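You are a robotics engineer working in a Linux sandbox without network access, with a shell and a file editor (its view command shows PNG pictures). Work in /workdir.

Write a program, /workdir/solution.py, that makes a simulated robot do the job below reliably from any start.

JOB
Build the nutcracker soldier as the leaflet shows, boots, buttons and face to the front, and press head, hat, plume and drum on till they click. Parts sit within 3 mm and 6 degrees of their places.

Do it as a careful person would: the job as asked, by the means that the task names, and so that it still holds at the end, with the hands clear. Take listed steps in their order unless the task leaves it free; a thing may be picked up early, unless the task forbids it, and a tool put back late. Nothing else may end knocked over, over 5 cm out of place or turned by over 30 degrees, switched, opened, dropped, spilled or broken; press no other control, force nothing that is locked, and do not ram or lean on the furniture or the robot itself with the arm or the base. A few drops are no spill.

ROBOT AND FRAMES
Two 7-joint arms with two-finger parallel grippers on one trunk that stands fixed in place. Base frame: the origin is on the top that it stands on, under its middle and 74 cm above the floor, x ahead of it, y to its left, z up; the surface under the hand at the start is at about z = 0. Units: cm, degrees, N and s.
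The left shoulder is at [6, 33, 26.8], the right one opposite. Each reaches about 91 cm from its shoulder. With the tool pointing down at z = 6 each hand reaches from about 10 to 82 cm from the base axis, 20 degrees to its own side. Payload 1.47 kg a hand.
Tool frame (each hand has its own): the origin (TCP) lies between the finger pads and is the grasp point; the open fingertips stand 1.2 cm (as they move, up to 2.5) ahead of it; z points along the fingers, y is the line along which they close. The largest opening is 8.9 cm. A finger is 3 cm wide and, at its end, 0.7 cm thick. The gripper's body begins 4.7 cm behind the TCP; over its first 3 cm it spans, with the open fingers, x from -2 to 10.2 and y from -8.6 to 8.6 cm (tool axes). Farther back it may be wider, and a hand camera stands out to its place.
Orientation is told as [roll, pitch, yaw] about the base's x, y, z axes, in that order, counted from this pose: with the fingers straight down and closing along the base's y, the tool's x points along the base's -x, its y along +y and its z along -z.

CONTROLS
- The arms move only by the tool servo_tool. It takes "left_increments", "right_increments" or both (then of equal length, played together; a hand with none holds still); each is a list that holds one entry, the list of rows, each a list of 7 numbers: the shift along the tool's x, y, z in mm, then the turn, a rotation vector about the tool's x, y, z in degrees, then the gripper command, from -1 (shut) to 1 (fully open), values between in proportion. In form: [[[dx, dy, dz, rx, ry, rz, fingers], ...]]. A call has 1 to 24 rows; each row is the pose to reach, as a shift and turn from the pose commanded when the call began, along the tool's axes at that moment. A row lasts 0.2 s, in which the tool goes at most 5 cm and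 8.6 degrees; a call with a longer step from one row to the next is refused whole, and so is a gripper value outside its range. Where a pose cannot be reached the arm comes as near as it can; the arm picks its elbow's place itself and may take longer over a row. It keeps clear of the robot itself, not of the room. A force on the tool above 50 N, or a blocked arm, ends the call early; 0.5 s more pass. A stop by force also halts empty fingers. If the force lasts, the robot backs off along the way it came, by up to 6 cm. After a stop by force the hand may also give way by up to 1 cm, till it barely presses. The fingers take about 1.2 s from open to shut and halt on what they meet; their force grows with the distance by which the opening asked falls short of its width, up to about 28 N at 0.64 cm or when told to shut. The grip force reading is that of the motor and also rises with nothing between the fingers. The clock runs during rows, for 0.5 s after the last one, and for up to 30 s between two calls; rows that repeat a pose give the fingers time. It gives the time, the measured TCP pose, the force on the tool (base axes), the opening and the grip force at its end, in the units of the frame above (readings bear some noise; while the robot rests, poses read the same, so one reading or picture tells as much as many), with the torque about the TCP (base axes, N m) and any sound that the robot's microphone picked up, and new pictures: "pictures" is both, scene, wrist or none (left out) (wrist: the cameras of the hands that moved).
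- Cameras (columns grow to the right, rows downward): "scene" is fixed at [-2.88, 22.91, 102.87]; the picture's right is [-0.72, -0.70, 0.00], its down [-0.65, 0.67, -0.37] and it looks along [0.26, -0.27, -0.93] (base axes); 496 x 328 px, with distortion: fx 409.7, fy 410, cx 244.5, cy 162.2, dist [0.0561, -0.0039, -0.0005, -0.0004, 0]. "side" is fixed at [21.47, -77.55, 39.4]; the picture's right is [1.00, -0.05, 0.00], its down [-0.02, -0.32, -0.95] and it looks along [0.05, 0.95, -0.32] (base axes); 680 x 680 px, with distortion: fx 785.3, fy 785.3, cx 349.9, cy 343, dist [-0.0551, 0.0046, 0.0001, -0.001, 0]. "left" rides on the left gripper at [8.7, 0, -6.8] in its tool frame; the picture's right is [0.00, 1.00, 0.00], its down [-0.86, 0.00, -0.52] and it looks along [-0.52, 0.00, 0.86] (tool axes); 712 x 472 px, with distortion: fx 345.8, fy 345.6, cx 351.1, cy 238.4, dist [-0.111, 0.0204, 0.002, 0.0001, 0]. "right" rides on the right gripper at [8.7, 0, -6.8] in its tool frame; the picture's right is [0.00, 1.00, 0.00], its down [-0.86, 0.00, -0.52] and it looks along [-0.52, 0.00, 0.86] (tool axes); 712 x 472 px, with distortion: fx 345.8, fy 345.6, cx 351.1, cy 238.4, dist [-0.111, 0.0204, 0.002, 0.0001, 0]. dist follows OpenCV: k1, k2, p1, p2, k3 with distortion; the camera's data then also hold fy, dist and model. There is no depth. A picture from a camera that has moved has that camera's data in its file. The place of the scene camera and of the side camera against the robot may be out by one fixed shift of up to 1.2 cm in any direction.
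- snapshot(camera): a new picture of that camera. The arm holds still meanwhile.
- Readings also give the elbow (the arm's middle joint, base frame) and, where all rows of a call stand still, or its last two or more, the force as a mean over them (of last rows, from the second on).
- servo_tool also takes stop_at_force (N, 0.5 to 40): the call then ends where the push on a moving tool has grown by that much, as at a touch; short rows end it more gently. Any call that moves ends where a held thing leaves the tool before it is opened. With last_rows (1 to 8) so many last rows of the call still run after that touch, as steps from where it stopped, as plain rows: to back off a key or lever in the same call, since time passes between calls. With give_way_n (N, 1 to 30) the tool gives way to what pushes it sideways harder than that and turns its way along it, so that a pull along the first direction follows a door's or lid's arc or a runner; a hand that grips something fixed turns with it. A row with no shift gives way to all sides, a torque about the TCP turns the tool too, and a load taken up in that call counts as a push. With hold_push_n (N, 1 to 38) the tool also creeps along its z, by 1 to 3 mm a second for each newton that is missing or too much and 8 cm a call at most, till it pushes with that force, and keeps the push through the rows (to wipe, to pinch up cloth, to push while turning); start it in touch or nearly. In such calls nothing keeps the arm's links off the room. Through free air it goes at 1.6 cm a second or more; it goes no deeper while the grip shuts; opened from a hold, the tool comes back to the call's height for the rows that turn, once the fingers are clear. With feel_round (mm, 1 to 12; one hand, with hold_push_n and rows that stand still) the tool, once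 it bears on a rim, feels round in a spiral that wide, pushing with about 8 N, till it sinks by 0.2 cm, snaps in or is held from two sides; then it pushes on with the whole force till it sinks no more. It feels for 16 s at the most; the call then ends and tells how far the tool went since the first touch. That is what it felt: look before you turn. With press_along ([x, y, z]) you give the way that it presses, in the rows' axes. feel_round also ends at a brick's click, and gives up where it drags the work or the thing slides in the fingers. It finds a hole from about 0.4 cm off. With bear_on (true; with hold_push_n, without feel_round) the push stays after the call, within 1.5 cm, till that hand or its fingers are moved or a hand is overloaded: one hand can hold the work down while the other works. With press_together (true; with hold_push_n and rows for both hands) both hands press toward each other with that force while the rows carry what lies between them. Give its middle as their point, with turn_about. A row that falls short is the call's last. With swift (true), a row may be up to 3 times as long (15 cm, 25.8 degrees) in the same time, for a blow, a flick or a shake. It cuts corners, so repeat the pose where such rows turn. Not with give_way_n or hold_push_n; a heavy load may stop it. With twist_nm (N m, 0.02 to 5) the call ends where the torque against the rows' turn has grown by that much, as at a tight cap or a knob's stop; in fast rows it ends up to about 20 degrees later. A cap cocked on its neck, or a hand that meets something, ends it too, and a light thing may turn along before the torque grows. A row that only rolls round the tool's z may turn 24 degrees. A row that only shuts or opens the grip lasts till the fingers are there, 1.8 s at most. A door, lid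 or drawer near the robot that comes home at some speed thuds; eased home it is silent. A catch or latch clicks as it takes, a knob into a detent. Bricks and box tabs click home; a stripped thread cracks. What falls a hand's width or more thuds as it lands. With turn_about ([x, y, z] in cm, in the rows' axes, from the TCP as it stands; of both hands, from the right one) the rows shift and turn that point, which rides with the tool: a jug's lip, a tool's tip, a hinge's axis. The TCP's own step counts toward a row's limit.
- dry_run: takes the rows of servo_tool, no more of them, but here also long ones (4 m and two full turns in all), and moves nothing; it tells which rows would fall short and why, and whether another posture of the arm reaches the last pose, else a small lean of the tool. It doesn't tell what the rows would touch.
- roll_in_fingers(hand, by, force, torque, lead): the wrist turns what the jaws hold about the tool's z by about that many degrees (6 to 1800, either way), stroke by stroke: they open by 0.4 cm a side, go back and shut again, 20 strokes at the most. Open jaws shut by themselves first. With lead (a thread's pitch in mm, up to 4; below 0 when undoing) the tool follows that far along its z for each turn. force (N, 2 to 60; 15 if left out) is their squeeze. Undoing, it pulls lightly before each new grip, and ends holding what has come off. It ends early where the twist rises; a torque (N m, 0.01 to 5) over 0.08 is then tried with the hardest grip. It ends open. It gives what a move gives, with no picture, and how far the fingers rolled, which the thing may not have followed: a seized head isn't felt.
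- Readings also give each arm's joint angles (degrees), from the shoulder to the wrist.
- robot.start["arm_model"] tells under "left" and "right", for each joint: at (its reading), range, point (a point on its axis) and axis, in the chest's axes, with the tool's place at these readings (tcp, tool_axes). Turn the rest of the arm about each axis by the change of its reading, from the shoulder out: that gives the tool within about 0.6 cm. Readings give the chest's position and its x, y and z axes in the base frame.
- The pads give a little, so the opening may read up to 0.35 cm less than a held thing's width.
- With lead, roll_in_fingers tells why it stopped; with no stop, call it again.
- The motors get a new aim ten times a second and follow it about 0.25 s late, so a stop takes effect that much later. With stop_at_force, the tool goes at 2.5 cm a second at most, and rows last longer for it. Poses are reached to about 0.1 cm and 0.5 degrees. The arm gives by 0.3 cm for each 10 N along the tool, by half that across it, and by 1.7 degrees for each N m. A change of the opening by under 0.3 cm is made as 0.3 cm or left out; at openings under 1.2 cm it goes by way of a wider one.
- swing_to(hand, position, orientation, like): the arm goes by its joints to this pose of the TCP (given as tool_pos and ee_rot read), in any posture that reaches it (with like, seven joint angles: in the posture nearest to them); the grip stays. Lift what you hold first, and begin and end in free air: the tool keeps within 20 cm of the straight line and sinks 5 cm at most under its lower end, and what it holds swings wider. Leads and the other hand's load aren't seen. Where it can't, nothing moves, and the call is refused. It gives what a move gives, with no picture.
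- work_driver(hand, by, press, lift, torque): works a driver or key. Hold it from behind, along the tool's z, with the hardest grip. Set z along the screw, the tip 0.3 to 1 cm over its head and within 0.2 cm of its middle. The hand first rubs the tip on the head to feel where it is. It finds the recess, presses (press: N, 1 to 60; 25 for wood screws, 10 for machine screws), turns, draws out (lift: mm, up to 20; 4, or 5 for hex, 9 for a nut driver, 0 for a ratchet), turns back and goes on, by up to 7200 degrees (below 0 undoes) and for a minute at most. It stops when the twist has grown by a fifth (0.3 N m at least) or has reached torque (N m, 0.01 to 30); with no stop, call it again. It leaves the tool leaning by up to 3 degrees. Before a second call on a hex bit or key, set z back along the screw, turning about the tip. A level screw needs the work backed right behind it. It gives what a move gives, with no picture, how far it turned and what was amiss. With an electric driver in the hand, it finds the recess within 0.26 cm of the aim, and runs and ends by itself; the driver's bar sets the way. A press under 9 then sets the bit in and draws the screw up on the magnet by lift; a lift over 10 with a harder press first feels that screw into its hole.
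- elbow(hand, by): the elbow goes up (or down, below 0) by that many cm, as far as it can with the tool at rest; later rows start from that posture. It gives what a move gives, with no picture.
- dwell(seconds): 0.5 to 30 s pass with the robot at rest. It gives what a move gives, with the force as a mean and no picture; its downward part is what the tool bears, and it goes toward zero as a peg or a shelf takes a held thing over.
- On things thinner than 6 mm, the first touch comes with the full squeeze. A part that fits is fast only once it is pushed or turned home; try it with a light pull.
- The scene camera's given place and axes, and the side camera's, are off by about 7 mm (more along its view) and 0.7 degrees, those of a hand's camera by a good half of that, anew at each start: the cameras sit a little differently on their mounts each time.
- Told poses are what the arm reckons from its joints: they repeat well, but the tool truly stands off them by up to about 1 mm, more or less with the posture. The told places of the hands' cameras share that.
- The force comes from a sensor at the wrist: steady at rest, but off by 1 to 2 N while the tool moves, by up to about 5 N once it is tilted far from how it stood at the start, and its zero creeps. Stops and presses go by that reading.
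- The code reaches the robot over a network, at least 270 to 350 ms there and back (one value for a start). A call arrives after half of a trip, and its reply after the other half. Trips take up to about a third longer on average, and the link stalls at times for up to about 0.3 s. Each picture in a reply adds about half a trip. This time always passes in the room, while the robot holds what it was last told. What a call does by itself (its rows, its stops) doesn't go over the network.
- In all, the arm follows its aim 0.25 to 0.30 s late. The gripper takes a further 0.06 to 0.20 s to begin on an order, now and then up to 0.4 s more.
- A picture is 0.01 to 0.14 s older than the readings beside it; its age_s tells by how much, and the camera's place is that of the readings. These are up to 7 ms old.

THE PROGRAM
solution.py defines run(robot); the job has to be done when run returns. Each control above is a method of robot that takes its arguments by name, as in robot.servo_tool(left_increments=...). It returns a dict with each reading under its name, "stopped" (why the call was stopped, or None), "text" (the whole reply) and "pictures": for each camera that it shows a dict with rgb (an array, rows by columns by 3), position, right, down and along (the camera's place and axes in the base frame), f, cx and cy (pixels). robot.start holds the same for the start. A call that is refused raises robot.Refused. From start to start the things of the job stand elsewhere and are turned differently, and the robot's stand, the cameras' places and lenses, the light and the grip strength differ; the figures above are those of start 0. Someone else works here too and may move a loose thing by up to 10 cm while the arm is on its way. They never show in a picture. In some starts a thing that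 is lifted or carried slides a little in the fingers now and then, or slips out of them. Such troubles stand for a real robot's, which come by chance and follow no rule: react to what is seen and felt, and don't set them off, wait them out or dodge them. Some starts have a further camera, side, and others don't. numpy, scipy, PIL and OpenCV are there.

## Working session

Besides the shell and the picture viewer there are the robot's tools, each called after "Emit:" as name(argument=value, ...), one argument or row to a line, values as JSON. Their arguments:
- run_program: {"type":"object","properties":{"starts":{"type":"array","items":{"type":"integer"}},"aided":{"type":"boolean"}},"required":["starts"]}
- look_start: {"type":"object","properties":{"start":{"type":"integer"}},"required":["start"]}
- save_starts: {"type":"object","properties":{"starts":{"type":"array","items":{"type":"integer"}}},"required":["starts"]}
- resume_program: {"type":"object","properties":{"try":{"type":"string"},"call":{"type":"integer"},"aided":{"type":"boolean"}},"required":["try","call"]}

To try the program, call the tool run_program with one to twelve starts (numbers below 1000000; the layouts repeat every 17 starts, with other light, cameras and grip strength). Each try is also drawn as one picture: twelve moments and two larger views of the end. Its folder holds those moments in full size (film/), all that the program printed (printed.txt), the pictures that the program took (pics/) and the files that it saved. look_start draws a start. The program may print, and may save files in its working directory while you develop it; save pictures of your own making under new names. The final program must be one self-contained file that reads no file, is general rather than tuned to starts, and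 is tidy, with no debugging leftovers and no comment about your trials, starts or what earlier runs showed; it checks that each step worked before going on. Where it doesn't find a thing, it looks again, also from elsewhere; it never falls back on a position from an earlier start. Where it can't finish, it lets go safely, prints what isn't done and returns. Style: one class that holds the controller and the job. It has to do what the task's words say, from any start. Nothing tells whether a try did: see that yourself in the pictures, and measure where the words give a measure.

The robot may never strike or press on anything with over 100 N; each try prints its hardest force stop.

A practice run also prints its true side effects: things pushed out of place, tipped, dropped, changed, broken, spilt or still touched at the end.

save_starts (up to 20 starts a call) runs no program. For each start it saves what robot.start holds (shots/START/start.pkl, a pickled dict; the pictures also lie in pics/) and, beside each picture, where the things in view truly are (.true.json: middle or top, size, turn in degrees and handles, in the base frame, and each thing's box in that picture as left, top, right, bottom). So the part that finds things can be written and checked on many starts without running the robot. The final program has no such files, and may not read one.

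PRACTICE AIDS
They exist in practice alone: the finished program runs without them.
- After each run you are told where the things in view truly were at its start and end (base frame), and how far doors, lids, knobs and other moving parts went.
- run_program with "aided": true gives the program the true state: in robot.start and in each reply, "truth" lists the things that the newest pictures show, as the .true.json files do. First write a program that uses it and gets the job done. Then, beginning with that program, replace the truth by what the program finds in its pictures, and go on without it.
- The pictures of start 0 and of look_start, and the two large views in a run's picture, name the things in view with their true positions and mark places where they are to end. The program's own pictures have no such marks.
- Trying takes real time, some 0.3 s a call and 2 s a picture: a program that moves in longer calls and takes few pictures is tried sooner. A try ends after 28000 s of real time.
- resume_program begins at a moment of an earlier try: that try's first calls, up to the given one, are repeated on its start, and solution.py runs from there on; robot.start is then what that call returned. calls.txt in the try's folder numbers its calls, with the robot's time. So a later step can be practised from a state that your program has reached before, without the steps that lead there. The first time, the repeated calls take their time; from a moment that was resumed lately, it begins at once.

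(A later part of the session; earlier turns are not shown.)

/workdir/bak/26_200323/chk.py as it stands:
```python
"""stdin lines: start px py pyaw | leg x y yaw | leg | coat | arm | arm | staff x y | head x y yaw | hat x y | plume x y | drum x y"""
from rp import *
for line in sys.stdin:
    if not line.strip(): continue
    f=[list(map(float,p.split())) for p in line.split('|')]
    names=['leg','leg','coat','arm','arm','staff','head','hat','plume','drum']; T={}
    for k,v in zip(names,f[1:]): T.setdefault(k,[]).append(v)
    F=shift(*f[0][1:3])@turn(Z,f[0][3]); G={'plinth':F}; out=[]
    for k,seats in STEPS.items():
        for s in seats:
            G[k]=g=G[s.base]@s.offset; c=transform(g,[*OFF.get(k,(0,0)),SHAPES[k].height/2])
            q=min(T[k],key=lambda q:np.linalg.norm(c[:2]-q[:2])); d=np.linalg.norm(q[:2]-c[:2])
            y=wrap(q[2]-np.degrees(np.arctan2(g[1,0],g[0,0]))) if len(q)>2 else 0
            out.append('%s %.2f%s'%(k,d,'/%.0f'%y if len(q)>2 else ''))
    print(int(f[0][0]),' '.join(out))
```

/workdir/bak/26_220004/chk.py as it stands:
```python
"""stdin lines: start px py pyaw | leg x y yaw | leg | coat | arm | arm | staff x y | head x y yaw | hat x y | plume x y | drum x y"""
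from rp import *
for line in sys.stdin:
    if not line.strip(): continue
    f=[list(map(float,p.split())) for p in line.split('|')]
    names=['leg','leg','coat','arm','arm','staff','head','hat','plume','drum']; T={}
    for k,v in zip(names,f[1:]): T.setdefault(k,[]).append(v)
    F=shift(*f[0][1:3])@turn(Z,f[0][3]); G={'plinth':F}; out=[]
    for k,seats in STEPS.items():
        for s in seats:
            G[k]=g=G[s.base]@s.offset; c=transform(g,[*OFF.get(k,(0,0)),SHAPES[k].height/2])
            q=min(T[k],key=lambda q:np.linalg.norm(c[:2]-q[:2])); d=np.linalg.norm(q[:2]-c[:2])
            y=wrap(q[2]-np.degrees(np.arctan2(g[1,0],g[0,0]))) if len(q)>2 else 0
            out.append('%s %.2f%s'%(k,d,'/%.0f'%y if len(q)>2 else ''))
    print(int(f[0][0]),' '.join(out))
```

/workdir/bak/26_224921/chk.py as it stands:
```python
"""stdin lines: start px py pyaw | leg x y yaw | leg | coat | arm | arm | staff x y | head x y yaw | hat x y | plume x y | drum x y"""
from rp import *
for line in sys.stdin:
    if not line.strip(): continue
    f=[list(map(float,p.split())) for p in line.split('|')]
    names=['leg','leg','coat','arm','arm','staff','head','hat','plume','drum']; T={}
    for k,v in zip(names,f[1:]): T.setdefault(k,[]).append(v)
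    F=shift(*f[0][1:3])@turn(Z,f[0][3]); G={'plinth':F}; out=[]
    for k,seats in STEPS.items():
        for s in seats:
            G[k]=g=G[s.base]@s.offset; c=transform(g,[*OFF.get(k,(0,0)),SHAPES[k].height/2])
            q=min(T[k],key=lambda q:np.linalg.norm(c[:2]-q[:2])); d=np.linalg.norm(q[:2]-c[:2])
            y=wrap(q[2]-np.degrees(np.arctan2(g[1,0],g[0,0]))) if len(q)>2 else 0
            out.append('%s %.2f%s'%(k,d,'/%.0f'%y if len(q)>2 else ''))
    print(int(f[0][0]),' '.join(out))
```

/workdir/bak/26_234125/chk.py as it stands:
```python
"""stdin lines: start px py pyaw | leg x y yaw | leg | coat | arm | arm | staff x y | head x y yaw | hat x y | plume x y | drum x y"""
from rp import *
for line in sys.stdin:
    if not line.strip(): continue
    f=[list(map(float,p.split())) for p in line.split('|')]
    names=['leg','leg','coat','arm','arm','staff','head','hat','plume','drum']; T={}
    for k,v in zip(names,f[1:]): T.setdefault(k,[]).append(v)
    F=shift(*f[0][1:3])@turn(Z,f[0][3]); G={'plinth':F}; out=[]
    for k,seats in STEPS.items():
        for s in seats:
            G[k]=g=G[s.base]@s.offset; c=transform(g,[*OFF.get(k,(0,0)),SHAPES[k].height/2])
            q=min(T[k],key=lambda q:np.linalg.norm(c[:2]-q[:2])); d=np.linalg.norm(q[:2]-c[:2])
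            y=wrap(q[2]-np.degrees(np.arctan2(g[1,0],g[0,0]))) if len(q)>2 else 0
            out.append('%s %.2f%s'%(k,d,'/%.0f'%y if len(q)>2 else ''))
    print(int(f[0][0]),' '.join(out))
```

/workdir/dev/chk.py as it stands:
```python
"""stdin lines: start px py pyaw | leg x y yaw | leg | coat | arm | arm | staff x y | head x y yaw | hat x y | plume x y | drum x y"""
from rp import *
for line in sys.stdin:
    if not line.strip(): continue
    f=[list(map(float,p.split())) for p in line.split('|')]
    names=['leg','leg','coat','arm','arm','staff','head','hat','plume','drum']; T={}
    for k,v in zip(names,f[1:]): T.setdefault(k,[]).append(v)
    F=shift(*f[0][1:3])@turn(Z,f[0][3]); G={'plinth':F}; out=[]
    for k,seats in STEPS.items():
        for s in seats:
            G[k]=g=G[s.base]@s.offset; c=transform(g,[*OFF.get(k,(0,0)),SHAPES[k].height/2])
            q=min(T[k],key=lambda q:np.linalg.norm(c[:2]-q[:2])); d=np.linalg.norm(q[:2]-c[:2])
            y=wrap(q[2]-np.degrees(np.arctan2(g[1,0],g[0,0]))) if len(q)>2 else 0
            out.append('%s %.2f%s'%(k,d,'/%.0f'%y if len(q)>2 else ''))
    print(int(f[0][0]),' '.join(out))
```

Emit:
run_program(
  starts=[155,156,157,158,159,160,161,162,163,164,165,166],
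  aided=false,
)

```text
start 155: the program ran to its end; ended at 886 s after 298 calls; force stops 0; side effects: none; picture: runs/044_start155/film.png
truly, at the start (base frame, cm): nutcracker plinth middle [29.4, 5.1, 1.6], turned -149.0 degrees; booted leg middle [26.0, 45.7, 1.1], turned -149.0 degrees; booted leg middle [41.8, 41.3, 4.8], turned 42.0 degrees; soldier coat middle [23.9, -10.2, 3.9], turned -62.0 degrees; soldier arm middle [31.9, 18.0, 3.7], turned 148.0 degrees; soldier arm middle [37.7, 17.7, 3.7], turned 126.0 degrees; gilt staff middle [36.4, 28.6, 8.3], turned -82.0 degrees; soldier head middle [19.0, -18.7, 1.9], turned 132.0 degrees; soldier hat middle [34.8, -7.4, 1.9], turned -107.0 degrees; hat plume middle [35.4, 34.4, 3.2], turned -82.0 degrees; toy drum middle [39.5, -19.7, 1.4], turned -129.0 degrees; art brush middle [39.0, 58.2, 12.6], turned -72.0 degrees; art brush middle [40.0, 58.8, 12.6], turned -40.0 degrees; nutcracker leaflet middle [59.4, -0.8, 13.3], turned -87.0 degrees; art brush middle [40.5, 60.5, 12.6], turned 8.0 degrees; art brush middle [39.8, 61.5, 12.5], turned 5.0 degrees
truly, at the end (base frame, cm): nutcracker plinth middle [29.5, 5.0, 1.6], turned -148.0 degrees; booted leg middle [30.7, 5.4, 5.3], turned -148.0 degrees; booted leg middle [28.6, 4.1, 5.3], turned -148.0 degrees; soldier coat middle [30.0, 4.3, 12.7], turned -148.0 degrees; soldier arm middle [27.7, 2.8, 11.6], turned -147.0 degrees; soldier arm middle [32.3, 5.7, 11.6], turned 31.0 degrees; gilt staff middle [33.7, 9.0, 8.2], turned 77.0 degrees; soldier head middle [29.8, 4.5, 17.8], turned -148.0 degrees; soldier hat middle [30.0, 4.3, 20.9], turned 122.0 degrees; hat plume middle [30.0, 4.3, 23.6], turned -177.0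 degrees; toy drum middle [24.4, 5.1, 3.2], turned -22.0 degrees
The head has not clicked yet.
The arm is not true yet.
The soldier is built.

start 156: the program ran to its end; ended at 1125 s after 356 calls; force stops 0; side effects: none; picture: runs/044_start156/film.png
truly, at the start (base frame, cm): nutcracker plinth middle [34.3, 11.5, 1.6], turned 119.0 degrees; booted leg middle [45.9, 28.8, 1.1], turned -124.0 degrees; booted leg middle [29.0, 27.7, 4.8], turned 74.0 degrees; soldier coat middle [19.9, -18.1, 3.9], turned -44.0 degrees; soldier arm middle [46.7, 51.1, 3.7], turned 119.0 degrees; soldier arm middle [48.4, 45.0, 3.7], turned -19.0 degrees; gilt staff middle [41.8, 35.6, 8.3], turned -91.0 degrees; soldier head middle [25.2, -5.8, 1.9], turned 70.0 degrees; soldier hat middle [42.6, -3.8, 1.9], turned 138.0 degrees; hat plume middle [41.8, 41.5, 3.2], turned -91.0 degrees; toy drum middle [35.9, -16.7, 1.4], turned 6.0 degrees; art brush middle [44.0, 63.2, 12.6], turned -72.0 degrees; art brush middle [45.0, 63.8, 12.6], turned -40.0 degrees; art brush middle [45.5, 65.5, 12.6], turned 8.0 degrees; art brush middle [44.8, 66.5, 12.5], turned 5.0 degrees; nutcracker leaflet middle [64.1, 15.8, 13.3], turned -90.0 degrees
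truly, at the end (base frame, cm): nutcracker plinth middle [42.7, 13.3, 1.6], turned 118.0 degrees; booted leg middle [43.1, 12.1, 5.3], turned 116.0 degrees; booted leg middle [41.9, 14.3, 5.3], turned 120.0 degrees; soldier coat middle [42.0, 12.9, 12.7], turned 117.0 degrees; soldier arm middle [40.8, 15.3, 11.6], turned 117.0 degrees; soldier arm middle [43.3, 10.6, 11.6], turned -64.0 degrees; gilt staff middle [46.4, 8.9, 8.2], turned 177.0 degrees; soldier head middle [42.2, 13.1, 17.8], turned 118.0 degrees; soldier hat middle [42.0, 12.9, 20.9], turned -179.0 degrees; hat plume middle [42.0, 12.9, 23.6], turned -152.0 degrees; toy drum middle [43.2, 18.4, 3.2], turned 64.0 degrees
The head has not clicked yet.
The arm is not true yet.
The arm is not true yet.
The soldier is built.

start 157: the program ran to its end; ended at 1097 s after 386 calls; force stops 0; side effects: none; picture: runs/044_start157/film.png
truly, at the start (base frame, cm): nutcracker plinth middle [31.6, -3.6, 1.6], turned -79.0 degrees; booted leg middle [26.4, 11.3, 1.0], turned 36.0 degrees; booted leg middle [18.1, -10.6, 4.8], turned -72.0 degrees; soldier coat middle [5.6, -10.5, 3.9], turned 127.0 degrees; soldier arm middle [20.3, 35.3, 3.7], turned 57.0 degrees; soldier arm middle [11.2, 20.7, 3.7], turned -139.0 degrees; gilt staff middle [34.3, 21.2, 8.3], turned -85.0 degrees; soldier head middle [13.4, -21.9, 2.6], turned -58.0 degrees; soldier hat middle [29.8, -16.7, 1.9], turned -145.0 degrees; hat plume middle [33.7, 27.1, 3.2], turned -85.0 degrees; toy drum middle [26.1, -31.9, 1.4], turned -174.0 degrees; nutcracker leaflet middle [52.3, -3.5, 13.3], turned -98.0 degrees; drying rack middle [27.0, 23.5, 1.2], turned -85.0 degrees; art brush middle [34.0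, 48.2, 12.6], turned -72.0 degrees; art brush middle [35.0, 48.8, 12.6], turned -40.0 degrees; art brush middle [35.5, 50.5, 12.6], turned 8.0 degrees
truly, at the end (base frame, cm): nutcracker plinth middle [31.6, -3.7, 1.6], turned -78.0 degrees; booted leg middle [32.1, -4.9, 5.3], turned -76.0 degrees; booted leg middle [31.5, -2.4, 5.3], turned -79.0 degrees; soldier coat middle [32.3, -3.5, 12.7], turned -77.0 degrees; soldier arm middle [33.0, -6.1, 11.6], turned -77.0 degrees; soldier arm middle [31.8, -0.9, 11.6], turned 104.0 degrees; gilt staff middle [29.2, 1.5, 8.2], turned 168.0 degrees; soldier head middle [32.1, -3.6, 17.8], turned -77.0 degrees; soldier hat middle [32.3, -3.5, 20.9], turned -103.0 degrees; hat plume middle [32.3, -3.5, 23.6], turned -166.0 degrees; toy drum middle [29.7, -8.5, 3.2], turned -71.0 degrees
The leg is not true yet.
The head has not clicked yet.
The staff is not true yet.
The staff is not true yet.
The staff is not true yet.
The arm is not true yet.
The staff is not true yet.
The staff is not true yet.
The soldier is built.

start 158: the program ran to its end; ended at 1015 s after 342 calls; force stops 0; side effects: none; picture: runs/044_start158/film.png
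truly, at the start (base frame, cm): nutcracker plinth middle [35.5, -1.6, 1.6], turned -51.0 degrees; booted leg middle [18.5, 26.1, 2.3], turned 108.0 degrees; booted leg middle [45.1, 18.5, 4.8], turned 63.0 degrees; soldier coat middle [31.8, -35.5, 3.9], turned -39.0 degrees; soldier arm middle [15.0, 4.2, 3.7], turned -111.0 degrees; soldier arm middle [17.7, 17.1, 3.7], turned -109.0 degrees; gilt staff middle [38.1, 22.3, 8.3], turned -90.0 degrees; soldier head middle [24.2, -16.5, 2.6], turned -78.0 degrees; soldier hat middle [21.1, -6.4, 1.9], turned -91.0 degrees; hat plume middle [38.2, 28.3, 3.2], turned -90.0 degrees; toy drum middle [36.0, -18.3, 1.4], turned -80.0 degrees; drying rack middle [31.1, 25.4, 1.2], turned -90.0 degrees; art brush middle [39.0, 48.2, 12.6], turned -72.0 degrees; art brush middle [40.0, 48.8, 12.6], turned -40.0 degrees; nutcracker leaflet middle [58.3, 2.9, 13.3], turned -89.0 degrees; art brush middle [40.5, 50.5, 12.6], turned 8.0 degrees
truly, at the end (base frame, cm): nutcracker plinth middle [35.4, -1.3, 1.6], turned -50.0 degrees; booted leg middle [36.4, -2.1, 5.3], turned -50.0 degrees; booted leg middle [34.8, -0.2, 5.3], turned -50.0 degrees; soldier coat middle [36.0, -0.8, 12.7], turned -51.0 degrees; soldier arm middle [37.6, -2.9, 11.6], turned -52.0 degrees; soldier arm middle [34.4, 1.3, 11.6], turned 129.0 degrees; gilt staff middle [30.9, 2.2, 8.2], turned -77.0 degrees; soldier head middle [35.8, -1.0, 17.8], turned -52.0 degrees; soldier hat middle [36.0, -0.8, 20.9], turned -142.0 degrees; hat plume middle [36.0, -0.8, 23.6], turned 143.0 degrees; toy drum middle [36.0, -6.4, 3.2], turned -56.0 degrees
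The leg slid in the fingers.
The leg slid in the fingers.
The leg is not true yet.
The head has not clicked yet.
The arm is not true yet.
The arm is not true yet.
The soldier is built.

start 159: the program ran to its end; ended at 1025 s after 296 calls; force stops 0; side effects: none; picture: runs/044_start159/film.png
truly, at the start (base frame, cm): nutcracker plinth middle [21.9, 6.6, 1.6], turned -43.0 degrees; booted leg middle [3.0, 10.1, 1.1], turned -59.0 degrees; booted leg middle [9.1, 22.6, 4.8], turned 51.0 degrees; soldier coat middle [-1.7, -13.6, 3.9], turned 137.0 degrees; soldier arm middle [39.3, 26.9, 3.7], turned -100.0 degrees; soldier arm middle [14.1, -10.5, 3.7], turned 150.0 degrees; gilt staff middle [30.7, 22.8, 8.3], turned -92.0 degrees; soldier head middle [16.8, -27.1, 1.9], turned -103.0 degrees; soldier hat middle [27.1, -7.2, 1.9], turned 5.0 degrees; hat plume middle [30.8, 28.7, 3.2], turned -92.0 degrees; toy drum middle [25.8, -22.4, 1.4], turned -103.0 degrees; nutcracker leaflet middle [50.2, -0.8, 13.3], turned -89.0 degrees; art brush middle [29.0, 48.2, 12.6], turned -72.0 degrees; art brush middle [30.0, 48.8, 12.6], turned -40.0 degrees; art brush middle [30.5, 50.5, 12.6], turned 8.0 degrees; art brush middle [29.8, 51.5, 12.5], turned 5.0 degrees
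truly, at the end (base frame, cm): nutcracker plinth middle [21.9, 6.6, 1.6], turned -43.0 degrees; booted leg middle [3.0, 10.1, 1.1], turned -59.0 degrees; booted leg middle [9.1, 22.6, 4.8], turned 51.0 degrees; soldier coat middle [-1.7, -13.6, 3.9], turned 137.0 degrees; soldier arm middle [39.3, 26.9, 3.7], turned -100.0 degrees; soldier arm middle [14.1, -10.5, 3.7], turned 150.0 degrees; gilt staff middle [30.7, 22.8, 8.3], turned -92.0 degrees; soldier head middle [16.8, -27.1, 1.9], turned -103.0 degrees; soldier hat middle [27.1, -7.2, 1.9], turned 5.0 degrees; hat plume middle [30.8, 28.7, 3.2], turned -92.0 degrees; toy drum middle [25.8, -22.4, 1.4], turned -103.0 degrees
Not done: staff, plume, coat, hat, drum, head, one leg, other leg, one arm, other arm

start 160: the program ran to its end; ended at 981 s after 329 calls; force stops 0; side effects: none; picture: runs/044_start160/film.png
truly, at the start (base frame, cm): nutcracker plinth middle [32.6, -1.9, 1.6], turned -59.0 degrees; booted leg middle [53.6, 24.4, 1.5], turned -86.0 degrees; booted leg middle [41.9, 12.5, 4.8], turned 40.0 degrees; soldier coat middle [11.5, -20.6, 3.9], turned 179.0 degrees; soldier arm middle [22.7, 13.2, 3.7], turned -65.0 degrees; soldier arm middle [19.9, 4.5, 3.7], turned -151.0 degrees; gilt staff middle [42.2, 24.7, 8.3], turned -81.0 degrees; soldier head middle [20.8, -21.1, 1.9], turned 167.0 degrees; soldier hat middle [42.6, -15.8, 1.9], turned -72.0 degrees; hat plume middle [41.1, 30.5, 3.2], turned -81.0 degrees; toy drum middle [34.4, -21.1, 1.4], turned 66.0 degrees; nutcracker leaflet middle [58.8, -4.6, 13.3], turned -91.0 degrees; drying rack middle [34.7, 26.4, 1.2], turned -81.0 degrees; art brush middle [39.0, 48.2, 12.6], turned -72.0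 degrees; art brush middle [40.0, 48.8, 12.6], turned -40.0 degrees; art brush middle [40.5, 50.5, 12.6], turned 8.0 degrees
truly, at the end (base frame, cm): nutcracker plinth middle [25.1, -2.9, 1.6], turned -59.0 degrees; booted leg middle [26.0, -3.9, 5.3], turned -59.0 degrees; booted leg middle [24.7, -1.8, 5.3], turned -59.0 degrees; soldier coat middle [25.8, -2.6, 12.7], turned -60.0 degrees; soldier arm middle [24.4, -0.2, 11.6], turned 120.0 degrees; soldier arm middle [27.2, -4.8, 11.6], turned -60.0 degrees; gilt staff middle [21.1, 1.2, 8.2], turned -162.0 degrees; soldier head middle [25.5, -2.7, 17.8], turned -59.0 degrees; soldier hat middle [25.8, -2.5, 20.9], turned -41.0 degrees; hat plume middle [25.8, -2.5, 23.6], turned 17.0 degrees; toy drum middle [24.9, -8.1, 3.2], turned 97.0 degrees
The head has not clicked yet.
The arm is not true yet.
The staff is not true yet.
The soldier is built.

start 161: the program ran to its end; ended at 1258 s after 408 calls; force stops 0; side effects: none; picture: runs/044_start161/film.png
truly, at the start (base frame, cm): nutcracker plinth middle [34.9, 0.6, 1.6], turned -21.0 degrees; booted leg middle [16.6, 32.3, 1.0], turned -41.0 degrees; booted leg middle [23.5, 11.1, 1.4], turned 141.0 degrees; soldier coat middle [9.9, -16.9, 3.9], turned 149.0 degrees; soldier arm middle [44.2, 12.5, 3.7], turned -151.0 degrees; soldier arm middle [14.4, 2.8, 3.7], turned 0.0 degrees; gilt staff middle [38.7, 19.1, 8.3], turned -90.0 degrees; soldier head middle [26.8, -24.4, 1.9], turned -138.0 degrees; soldier hat middle [32.8, -12.6, 1.9], turned -58.0 degrees; hat plume middle [38.5, 25.0, 3.2], turned -90.0 degrees; toy drum middle [44.0, -22.0, 1.4], turned -97.0 degrees; drying rack middle [31.5, 22.0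, 1.2], turned -90.0 degrees; nutcracker leaflet middle [60.7, -1.0, 13.3], turned -90.0 degrees; art brush middle [39.0, 48.2, 12.6], turned -72.0 degrees; art brush middle [40.0, 48.8, 12.6], turned -40.0 degrees; art brush middle [40.5, 50.5, 12.6], turned 8.0 degrees
truly, at the end (base frame, cm): nutcracker plinth middle [34.7, 0.6, 1.6], turned -20.0 degrees; booted leg middle [33.6, 1.3, 5.3], turned -21.0 degrees; booted leg middle [36.0, 0.4, 5.3], turned -19.0 degrees; soldier coat middle [35.0, 1.4, 12.7], turned -19.0 degrees; soldier arm middle [32.5, 2.1, 11.6], turned 159.0 degrees; soldier arm middle [37.5, 0.4, 11.6], turned -19.0 degrees; gilt staff middle [29.0, 1.4, 8.2], turned 166.0 degrees; soldier head middle [34.9, 1.1, 17.8], turned -18.0 degrees; soldier hat middle [35.0, 1.4, 20.9], turned -77.0 degrees; hat plume middle [35.0, 1.4, 23.6], turned 26.0 degrees; toy drum middle [37.8, -3.5, 3.2], turned -28.0 degrees
The leg is not true yet.
The head has not clicked yet.
The arm is not true yet.
The arm is not true yet.
The staff is not true yet.
The staff is not true yet.
The staff is not true yet.
The staff is not true yet.
The soldier is built.

start 162: the program ran to its end; ended at 1060 s after 351 calls; force stops 0; side effects: none; picture: runs/044_start162/film.png
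truly, at the start (base frame, cm): nutcracker plinth middle [37.0, 6.9, 1.6], turned 22.0 degrees; booted leg middle [45.8, 37.7, 1.1], turned 26.0 degrees; booted leg middle [43.7, 35.9, 4.8], turned -116.0 degrees; soldier coat middle [16.5, 0.2, 3.9], turned -53.0 degrees; soldier arm middle [20.3, 21.2, 3.7], turned 20.0 degrees; soldier arm middle [33.3, 18.8, 3.7], turned -90.0 degrees; gilt staff middle [36.0, 28.8, 8.3], turned -87.0 degrees; soldier head middle [19.0, -15.4, 1.9], turned -175.0 degrees; soldier hat middle [42.7, -8.6, 1.9], turned -5.0 degrees; hat plume middle [35.5, 34.7, 3.2], turned -87.0 degrees; toy drum middle [43.9, -14.9, 1.4], turned -93.0 degrees; art brush middle [39.0, 58.2, 12.6], turned -72.0 degrees; art brush middle [40.0, 58.8, 12.6], turned -40.0 degrees; art brush middle [40.5, 60.5, 12.6], turned 8.0 degrees; art brush middle [39.8, 61.5, 12.5], turned 5.0 degrees; drying rack middle [28.6, 31.3, 1.2], turned -87.0 degrees
truly, at the end (base frame, cm): nutcracker plinth middle [37.0, 6.8, 1.6], turned 22.0 degrees; booted leg middle [35.7, 6.6, 5.3], turned 23.0 degrees; booted leg middle [38.1, 7.5, 5.3], turned 22.0 degrees; soldier coat middle [36.7, 7.6, 12.7], turned 21.0 degrees; soldier arm middle [34.2, 6.6, 11.6], turned -159.0 degrees; soldier arm middle [39.1, 8.6, 11.6], turned 22.0 degrees; gilt staff middle [32.4, 3.8, 8.2], turned 171.0 degrees; soldier head middle [36.8, 7.3, 17.8], turned 23.0 degrees; soldier hat middle [36.7, 7.6, 20.9], turned -133.0 degrees; hat plume middle [36.7, 7.6, 23.6], turned -157.0 degrees; toy drum middle [42.0, 5.8, 3.2], turned -25.0 degrees
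The leg is not true yet.
The head has not clicked yet.
The staff is not true yet.
The staff is not true yet.
The staff is not true yet.
The staff is not true yet.
The staff is not true yet.
The arm is not true yet.
The arm is not true yet.
The soldier is built.

start 163: the program ran to its end; ended at 1019 s after 365 calls; force stops 0; side effects: none; picture: runs/044_start163/film.png
truly, at the start (base frame, cm): nutcracker plinth middle [27.0, 8.0, 1.6], turned -110.0 degrees; booted leg middle [36.8, 47.7, 1.1], turned 154.0 degrees; booted leg middle [25.6, 24.3, 4.8], turned -32.0 degrees; soldier coat middle [14.5, 1.6, 3.9], turned -159.0 degrees; soldier arm middle [5.6, 22.0, 3.7], turned -87.0 degrees; soldier arm middle [7.8, 15.2, 3.7], turned -139.0 degrees; gilt staff middle [31.5, 29.5, 8.3], turned -86.0 degrees; soldier head middle [7.6, -17.7, 1.9], turned -180.0 degrees; soldier hat middle [30.9, -8.4, 1.9], turned -109.0 degrees; hat plume middle [30.9, 35.3, 3.2], turned -86.0 degrees; toy drum middle [31.3, -19.8, 1.4], turned -73.0 degrees; nutcracker leaflet middle [50.0, 10.2, 13.3], turned -92.0 degrees; drying rack middle [24.1, 31.9, 1.2], turned -86.0 degrees; art brush middle [29.0, 58.2, 12.6], turned -72.0 degrees; art brush middle [30.0, 58.8, 12.6], turned -40.0 degrees; art brush middle [30.5, 60.5, 12.6], turned 8.0 degrees
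truly, at the end (base frame, cm): nutcracker plinth middle [27.1, 8.0, 1.6], turned -110.0 degrees; booted leg middle [27.0, 6.8, 5.3], turned -111.0 degrees; booted leg middle [27.8, 9.1, 5.3], turned -111.0 degrees; soldier coat middle [27.9, 7.7, 12.7], turned -110.0 degrees; soldier arm middle [28.9, 10.3, 11.6], turned 70.0 degrees; soldier arm middle [27.1, 5.2, 11.6], turned -109.0 degrees; gilt staff middle [27.9, 13.7, 8.2], turned 84.0 degrees; soldier head middle [27.7, 7.8, 17.8], turned -112.0 degrees; soldier hat middle [27.9, 7.7, 20.9], turned -6.0 degrees; hat plume middle [27.9, 7.7, 23.6], turned -171.0 degrees; toy drum middle [23.0, 5.0, 3.2], turned 11.0 degrees
The head has not clicked yet.
The arm is not true yet.
The arm is not true yet.
The soldier is built.

start 164: the program ran to its end; ended at 1761 s after 547 calls; force stops 0; side effects: none; picture: runs/044_start164/film.png
truly, at the start (base frame, cm): nutcracker plinth middle [37.8, 7.6, 1.6], turned 8.0 degrees; booted leg middle [20.6, 44.2, 1.0], turned -176.0 degrees; booted leg middle [19.1, 21.4, 1.1], turned -167.0 degrees; soldier coat middle [41.3, 21.6, 3.9], turned 24.0 degrees; soldier arm middle [25.1, 50.5, 3.7], turned -143.0 degrees; soldier arm middle [14.3, 24.8, 3.7], turned -147.0 degrees; gilt staff middle [39.9, 30.2, 8.3], turned -90.0 degrees; soldier head middle [24.1, -18.0, 1.9], turned 114.0 degrees; soldier hat middle [26.0, -5.2, 1.9], turned 45.0 degrees; hat plume middle [39.7, 36.1, 3.2], turned -90.0 degrees; toy drum middle [34.3, -16.7, 1.4], turned -162.0 degrees; nutcracker leaflet middle [58.4, -1.9, 13.3], turned -93.0 degrees; art brush middle [39.0, 58.2, 12.6], turned -72.0 degrees; art brush middle [40.0, 58.8, 12.6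], turned -40.0 degrees; art brush middle [40.5, 60.5, 12.6], turned 8.0 degrees; drying rack middle [32.7, 33.0, 1.2], turned -90.0 degrees
truly, at the end (base frame, cm): nutcracker plinth middle [37.5, 7.5, 1.6], turned 10.0 degrees; booted leg middle [36.3, 7.6, 5.3], turned 13.0 degrees; booted leg middle [38.7, 8.0, 5.3], turned 8.0 degrees; soldier coat middle [37.4, 8.3, 12.7], turned 11.0 degrees; soldier arm middle [40.1, 8.9, 11.6], turned 12.0 degrees; soldier arm middle [34.8, 7.9, 11.6], turned -169.0 degrees; gilt staff middle [32.2, 5.4, 8.2], turned 154.0 degrees; soldier head middle [37.5, 8.1, 17.8], turned 12.0 degrees; soldier hat middle [37.4, 8.3, 20.9], turned -168.0 degrees; hat plume middle [37.4, 8.3, 23.6], turned -78.0 degrees; toy drum middle [42.2, 5.5, 3.2], turned -107.0 degrees
The arm slid in the fingers.
The arm has come out of its seat.
The arm slid in the fingers.
The head has not clicked yet.
The arm is not true yet.
The staff is not true yet.
The staff is not true yet.
The staff is not true yet.
The staff is not true yet.
The soldier is built.

start 165: the program ran to its end; ended at 831 s after 291 calls; force stops 0; side effects: none; picture: runs/044_start165/film.png
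truly, at the start (base frame, cm): nutcracker plinth middle [38.0, -0.9, 1.6], turned 2.0 degrees; booted leg middle [30.1, 18.5, 2.8], turned 41.0 degrees; booted leg middle [52.9, 33.1, 4.8], turned 140.0 degrees; soldier coat middle [21.5, -7.9, 3.9], turned -105.0 degrees; soldier arm middle [21.3, 34.7, 3.7], turned -50.0 degrees; soldier arm middle [46.2, 11.4, 3.7], turned 32.0 degrees; gilt staff middle [43.7, 24.1, 8.3], turned -90.0 degrees; soldier head middle [17.4, -16.4, 2.6], turned -105.0 degrees; soldier hat middle [45.2, -12.6, 1.9], turned -88.0 degrees; hat plume middle [43.5, 30.0, 3.2], turned -90.0 degrees; toy drum middle [26.6, -20.9, 1.4], turned -83.0 degrees; drying rack middle [36.5, 27.0, 1.2], turned -90.0 degrees; art brush middle [44.0, 53.2, 12.6], turned -72.0 degrees; art brush middle [45.0, 53.8, 12.6], turned -40.0 degrees; art brush middle [45.5, 55.5, 12.6], turned 8.0 degrees; art brush middle [44.8, 56.5, 12.5], turned 5.0 degrees
truly, at the end (base frame, cm): nutcracker plinth middle [38.1, -0.9, 1.6], turned 2.0 degrees; booted leg middle [39.3, -0.6, 5.3], turned 1.0 degrees; booted leg middle [36.8, -0.7, 5.3], turned 3.0 degrees; soldier coat middle [38.1, -0.1, 12.7], turned 2.0 degrees; soldier arm middle [35.3, -0.2, 11.6], turned -179.0 degrees; soldier arm middle [40.7, 0.0, 11.6], turned 3.0 degrees; gilt staff middle [32.5, -2.3, 8.2], turned 164.0 degrees; soldier head middle [38.1, -0.4, 17.8], turned 2.0 degrees; soldier hat middle [38.1, -0.1, 20.9], turned 169.0 degrees; hat plume middle [38.1, -0.1, 23.6], turned 91.0 degrees; toy drum middle [42.4, -3.6, 3.2], turned -171.0 degrees
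The arm slid in the fingers.
The head has not clicked yet.
The staff is not true yet.
The staff is not true yet.
The staff is not true yet.
The arm is not true yet.
The soldier is built.

start 166: the program ran to its end; ended at 832 s after 275 calls; force stops 0; side effects: none; picture: runs/044_start166/film.png
truly, at the start (base frame, cm): nutcracker plinth middle [18.6, 8.8, 1.6], turned 1.0 degrees; booted leg middle [32.1, 42.8, 3.3], turned 31.0 degrees; booted leg middle [37.4, 25.4, 4.8], turned 71.0 degrees; soldier coat middle [42.5, -21.6, 3.9], turned -164.0 degrees; soldier arm middle [43.4, 38.2, 3.7], turned -71.0 degrees; soldier arm middle [22.7, 20.8, 3.7], turned -75.0 degrees; gilt staff middle [33.7, 34.1, 8.3], turned -90.0 degrees; soldier head middle [22.4, -17.0, 1.9], turned 100.0 degrees; soldier hat middle [18.3, -4.4, 1.9], turned -90.0 degrees; hat plume middle [33.5, 39.9, 3.2], turned -91.0 degrees; toy drum middle [18.0, -11.5, 1.4], turned -57.0 degrees; nutcracker leaflet middle [51.6, 6.3, 13.3], turned -92.0 degrees; art brush middle [34.0, 63.2, 12.6], turned -72.0 degrees; art brush middle [35.0, 63.8, 12.6], turned -40.0 degrees; art brush middle [35.5, 65.5, 12.6], turned 8.0 degrees; art brush middle [34.8, 66.5, 12.5], turned 5.0 degrees
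truly, at the end (base frame, cm): nutcracker plinth middle [18.6, 8.7, 1.6], turned 1.0 degrees; booted leg middle [19.9, 9.0, 5.3], turned 1.0 degrees; booted leg middle [17.3, 9.0, 5.3], turned 2.0 degrees; soldier coat middle [18.6, 9.5, 12.7], turned 2.0 degrees; soldier arm middle [21.2, 9.5, 11.6], turned 2.0 degrees; soldier arm middle [15.9, 9.4, 11.6], turned -178.0 degrees; gilt staff middle [13.0, 7.4, 8.2], turned -180.0 degrees; soldier head middle [18.6, 9.3, 17.8], turned 2.0 degrees; soldier hat middle [18.6, 9.5, 20.9], turned 1.0 degrees; hat plume middle [18.6, 9.5, 23.6], turned 166.0 degrees; toy drum middle [22.9, 6.0, 3.2], turned -71.0 degrees
The head has not clicked yet.
The arm is not true yet.
The arm is not true yet.
The soldier is built.
```

```bash
cd /workdir/dev; cp ../solution.py final_044.py; python chk.py <<'EOF'
155 29.5 5.0 -148|30.7 5.4 -148|28.6 4.1 -148|30.0 4.3 -148|27.7 2.8 -147|32.3 5.7 31|33.7 9.0|29.8 4.5 -148|30.0 4.3|30.0 4.3|24.4 5.1
156 42.7 13.3 118|43.1 12.1 116|41.9 14.3 120|42.0 12.9 117|40.8 15.3 117|43.3 10.6 -64|46.4 8.9|42.2 13.1 118|42.0 12.9|42.0 12.9|43.2 18.4
157 31.6 -3.7 -78|32.1 -4.9 -76|31.5 -2.4 -79|32.3 -3.5 -77|33.0 -6.1 -77|31.8 -0.9 104|29.2 1.5|32.1 -3.6 -77|32.3 -3.5|32.3 -3.5|29.7 -8.5
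158 35.4 -1.3 -50|36.4 -2.1 -50|34.8 -0.2 -50|36.0 -0.8 -51|37.6 -2.9 -52|34.4 1.3 129|30.9 2.2|35.8 -1.0 -52|36.0 -0.8|36.0 -0.8|36.0 -6.4
160 25.1 -2.9 -59|26.0 -3.9 -59|24.7 -1.8 -59|25.8 -2.6 -60|24.4 -0.2 120|27.2 -4.8 -60|21.1 1.2|25.5 -2.7 -59|25.8 -2.5|25.8 -2.5|24.9 -8.1
161 34.7 0.6 -20|33.6 1.3 -21|36.0 0.4 -19|35.0 1.4 -19|32.5 2.1 159|37.5 0.4 -19|29.0 1.4|34.9 1.1 -18|35.0 1.4|35.0 1.4|37.8 -3.5
162 37.0 6.8 22|35.7 6.6 23|38.1 7.5 22|36.7 7.6 21|34.2 6.6 -159|39.1 8.6 22|32.4 3.8|36.8 7.3 23|36.7 7.6|36.7 7.6|42.0 5.8
163 27.1 8.0 -110|27.0 6.8 -111|27.8 9.1 -111|27.9 7.7 -110|28.9 10.3 70|27.1 5.2 -109|27.9 13.7|27.7 7.8 -112|27.9 7.7|27.9 7.7|23.0 5.0
164 37.5 7.5 10|36.3 7.6 13|38.7 8.0 8|37.4 8.3 11|40.1 8.9 12|34.8 7.9 -169|32.2 5.4|37.5 8.1 12|37.4 8.3|37.4 8.3|42.2 5.5
165 38.1 -0.9 2|39.3 -0.6 1|36.8 -0.7 3|38.1 -0.1 2|35.3 -0.2 -179|40.7 0.0 3|32.5 -2.3|38.1 -0.4 2|38.1 -0.1|38.1 -0.1|42.4 -3.6
166 18.6 8.7 1|19.9 9.0 1|17.3 9.0 2|18.6 9.5 2|21.2 9.5 2|15.9 9.4 -178|13.0 7.4|18.6 9.3 2|18.6 9.5|18.6 9.5|22.9 6.0
EOF
ls ../runs/044_start159 ../runs/044_start159/pics | head -40; ls ../runs/044_start159/pics | wc -l; head -c 5000 ../runs/044_start159/calls.txt
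```

```text
155 leg 0.02/0 leg 0.02/0 coat 0.08/0 arm 0.12/1 arm 0.14/-1 head 0.03/0 hat 0.08 plume 0.08 staff 0.09 drum 0.03
156 leg 0.06/2 leg 0.09/-2 coat 0.03/-1 arm 0.06/-1 arm 0.07/-2 head 0.06/0 hat 0.03 plume 0.03 staff 0.02 drum 0.05
157 leg 0.07/2 leg 0.13/-1 coat 0.09/1 arm 0.07/1 arm 0.06/2 head 0.05/1 hat 0.09 plume 0.09 staff 0.07 drum 0.06
158 leg 0.05/0 leg 0.06/0 coat 0.02/-1 arm 0.14/-2 arm 0.11/-1 head 0.07/-2 hat 0.02 plume 0.02 staff 0.03 drum 0.02
160 leg 0.08/0 leg 0.13/0 coat 0.11/-1 arm 0.07/-1 arm 0.04/-1 head 0.12/0 hat 0.02 plume 0.02 staff 0.12 drum 0.07
161 leg 0.06/1 leg 0.03/-1 coat 0.05/1 arm 0.07/1 arm 0.15/-1 head 0.03/2 hat 0.05 plume 0.05 staff 0.03 drum 0.02
162 leg 0.07/0 leg 0.03/1 coat 0.06/-1 arm 0.08/0 arm 0.07/-1 head 0.02/1 hat 0.06 plume 0.06 staff 0.25 drum 0.04
163 leg 0.09/-1 leg 0.03/-1 coat 0.05/0 arm 0.16/1 arm 0.17/0 head 0.07/-2 hat 0.05 plume 0.05 staff 0.03 drum 0.08
164 leg 0.02/-2 leg 0.09/3 coat 0.04/1 arm 0.21/2 arm 0.08/1 head 0.11/2 hat 0.04 plume 0.04 staff 0.05 drum 0.02
165 leg 0.06/-1 leg 0.07/1 coat 0.03/0 arm 0.01/1 arm 0.13/-1 head 0.06/0 hat 0.03 plume 0.03 staff 0.05 drum 0.11
166 leg 0.06/0 leg 0.05/1 coat 0.01/1 arm 0.05/1 arm 0.07/1 head 0.04/1 hat 0.01 plume 0.01 staff 0.02 drum 0.05
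../runs/044_start159:
calls.txt
film
film.png
pics
printed.txt
solution.py

../runs/044_start159/pics:
000_left.json
000_left.png
000_right.json
000_right.png
000_scene.json
000_scene.png
000_side.json
000_side.png
005_left.json
005_left.png
006_left.json
006_left.png
008_left.json
008_left.png
009_left.json
009_left.png
014_right.json
014_right.png
015_right.json
015_right.png
017_right.json
017_right.png
018_right.json
018_right.png
023_left.json
023_left.png
025_left.json
025_left.png
031_left.json
031_left.png
036_left.json
290
1 1.2 s servo_tool
2 2.6 s servo_tool
3 6.4 s swing_to
4 8.7 s servo_tool
5 12.5 s servo_tool
6 16.3 s servo_tool
7 20.1 s servo_tool
8 24.2 s swing_to
9 27.7 s swing_to
10 28.9 s servo_tool
11 32.8 s servo_tool
12 36.6 s servo_tool
13 40.4 s servo_tool
14 58.0 s swing_to
15 62.3 s swing_to
16 64.3 s servo_tool
17 67.1 s servo_tool
18 70.3 s servo_tool
19 73.3 s swing_to
20 76.1 s swing_to
21 77.9 s servo_tool
22 81.7 s servo_tool
23 84.1 s swing_to
24 86.4 s swing_to
25 88.6 s servo_tool
26 92.2 s servo_tool
27 94.6 s servo_tool
28 98.2 s swing_to
29 101.8 s swing_to
30 103.2 s servo_tool
31 106.1 s servo_tool
32 108.9 s swing_to
33 111.7 s swing_to
34 113.9 s servo_tool
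35 118.9 s servo_tool
36 122.4 s servo_tool
37 129.1 s swing_to
38 130.5 s servo_tool
39 133.0 s servo_tool
40 136.8 s servo_tool
41 140.7 s servo_tool
42 144.5 s servo_tool
43 148.7 s swing_to
44 153.6 s swing_to
45 154.8 s servo_tool
46 158.7 s servo_tool
47 162.5 s servo_tool
48 166.3 s servo_tool
49 171.8 s servo_tool
50 174.4 s servo_tool
51 178.8 s swing_to
52 184.2 s swing_to
53 186.0 s servo_tool
54 191.5 s servo_tool
55 197.4 s swing_to
56 199.4 s servo_tool
57 204.4 s servo_tool
58 209.4 s servo_tool
59 216.0 s servo_tool
60 217.2 s servo_tool
61 219.2 s servo_tool
62 221.9 s swing_to
63 224.6 s swing_to
64 226.9 s swing_to
65 230.0 s swing_to
66 231.4 s servo_tool
67 234.8 s servo_tool
68 241.3 s swing_to
69 243.1 s servo_tool
70 246.6 s servo_tool
71 248.8 s servo_tool
72 252.9 s swing_to
73 254.6 s servo_tool
74 257.5 s servo_tool
75 262.9 s swing_to
76 264.2 s servo_tool
77 268.0 s servo_tool
78 271.9 s servo_tool
79 275.7 s servo_tool
80 280.7 s swing_to
81 284.2 s swing_to
82 285.5 s servo_tool
83 289.3 s servo_tool
84 293.2 s servo_tool
85 297.0 s servo_tool
86 304.9 s servo_tool
87 309.9 s servo_tool
88 314.8 s servo_tool
89 319.9 s servo_tool
90 324.8 s swing_to
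91 326.7 s servo_tool
92 329.1 s servo_tool
93 332.8 s swing_to
94 336.4 s swing_to
95 338.0 s servo_tool
96 343.2 s servo_tool
97 347.4 s swing_to
98 348.9 s servo_tool
99 350.9 s servo_tool
100 353.7 s swing_to
101 356.5 s swing_to
102 358.3 s servo_tool
103 361.9 s servo_tool
104 366.8 s servo_tool
105 368.8 s servo_tool
106 371.1 s swing_to
107 373.3 s swing_to
108 379.0 s swing_to
109 380.2 s servo_tool
110 384.1 s servo_tool
111 387.9 s servo_tool
112 391.7 s servo_tool
113 395.9 s swing_to
114 399.5 s swing_to
115 400.7 s servo_tool
116 404.5 s servo_tool
117 408.4 s servo_tool
118 412.2 s servo_tool
119 417.6 s servo_tool
120 420.0 s servo_tool
121 423.5 s swing_to
122 427.0 s swing_to
123 428.8 s servo_tool
124 437.7 s servo_tool
125 439.3 s servo_tool
126 444.3 s servo_tool
127 449.7 s servo_tool
128 453.6 s servo_tool
129 459.2 s servo_tool
130 464.1 s servo_tool
131 467.8 s swing_to
132 470.6 s servo_tool
133 475.6 s servo_tool
134 480.6 s servo_tool
135 485.7 s servo_tool
136 490.9 s swing_to
137 492.9 s servo_tool
138 497.9 s servo_tool
139 502.9 s servo_tool
140 509.4 s servo_tool
141 511.4 s servo_tool
142 514.2 s swing_to
143 516.9 s swing_to
144 521.0 s swing_to
145 523.4 s swing_to
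146 524.8 s servo_tool
147 527.4 s servo_tool
148 532.1 s swing_to
149 533.8 s servo_tool
150 536.0 s servo_tool
151 540.7 s swing_to
152 543.2 s swing_to
153 544.5 s servo_tool
154 550.5 s servo_tool
155 551.8 s servo_tool
156 554.9 s servo_tool
157 561.6 s swing_to
158 562.9 s servo_tool
159 566.7 s servo_tool
160 570.5 s servo_tool
161 574.4 s servo_tool
162 578.6 s swing_to
163 582.1 s swing_to
164 583.4 s servo_tool
165 587.2 s servo_tool
166 591.0 s servo_tool
167 594.8 s servo_tool
168 601.1 s servo_tool
169 604.4 s servo_tool
170 610.0 s servo_tool
171 615.0 s servo_tool
172 619.9 s servo_tool
173 623.1 s servo_tool
174 626.8 s swing_to
175 630.6 s swing_to
176 632.7 s servo_tool
177 637.6 s servo_tool
178 640.2 s servo_tool
179 645.5 s swing_to
180 647.4 s servo_tool
181 651.2 s servo_tool
182 653.2 s servo_tool
183 658.2 s swing_to
184 660.5 s swing_to
185 661.9 s servo_tool
186 664.5 s servo_tool
187 667.4 s swing_to
188 670.3 s swing_to
189 672.0 s servo_tool
190 674.1 s servo_tool
191 677.0 s swing_to
192 680.0 s swing_to
193 682.6 s swing_to
194 684.0 s servo_tool
195 686.0 s servo_tool
196 688.5 s swing_to
197 691.4 s swing_to
198 694.3 s swing_to
199 697.0 s swing_to
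200 698.8 s servo_tool
201 702.2 s servo_tool
202 706.0 s servo_tool
203 709.8 s servo_tool
204 713.6 s servo_tool
205 717.8 s swing_to
206 721.4 s swing_to
207 722.6 s servo_tool
208 726.4 s servo_tool
209 730.2 s servo_tool
210 734.1 s servo_tool
211 740.5 s servo_tool
212 746.7 s servo_tool
213 751.7 s servo_tool
214 756.6 s servo_tool
215 762.4 s servo_tool
216 768.0 s swing_to
217 770.0 s servo_tool
218 775.0 s servo_tool
219 780.0 s servo_tool
220 783.2 s servo_tool
221 786.9 s swing_to
222 790.5 s swing_to
223 792.7 s servo_tool
224 797.7 s servo_tool
225 800.2 s servo_tool
226 803.3 s swing_to
227 806.5 s swing_to
228 808.3 s servo_tool
229 812.1 s servo_tool
230 814.1 s servo_too
```

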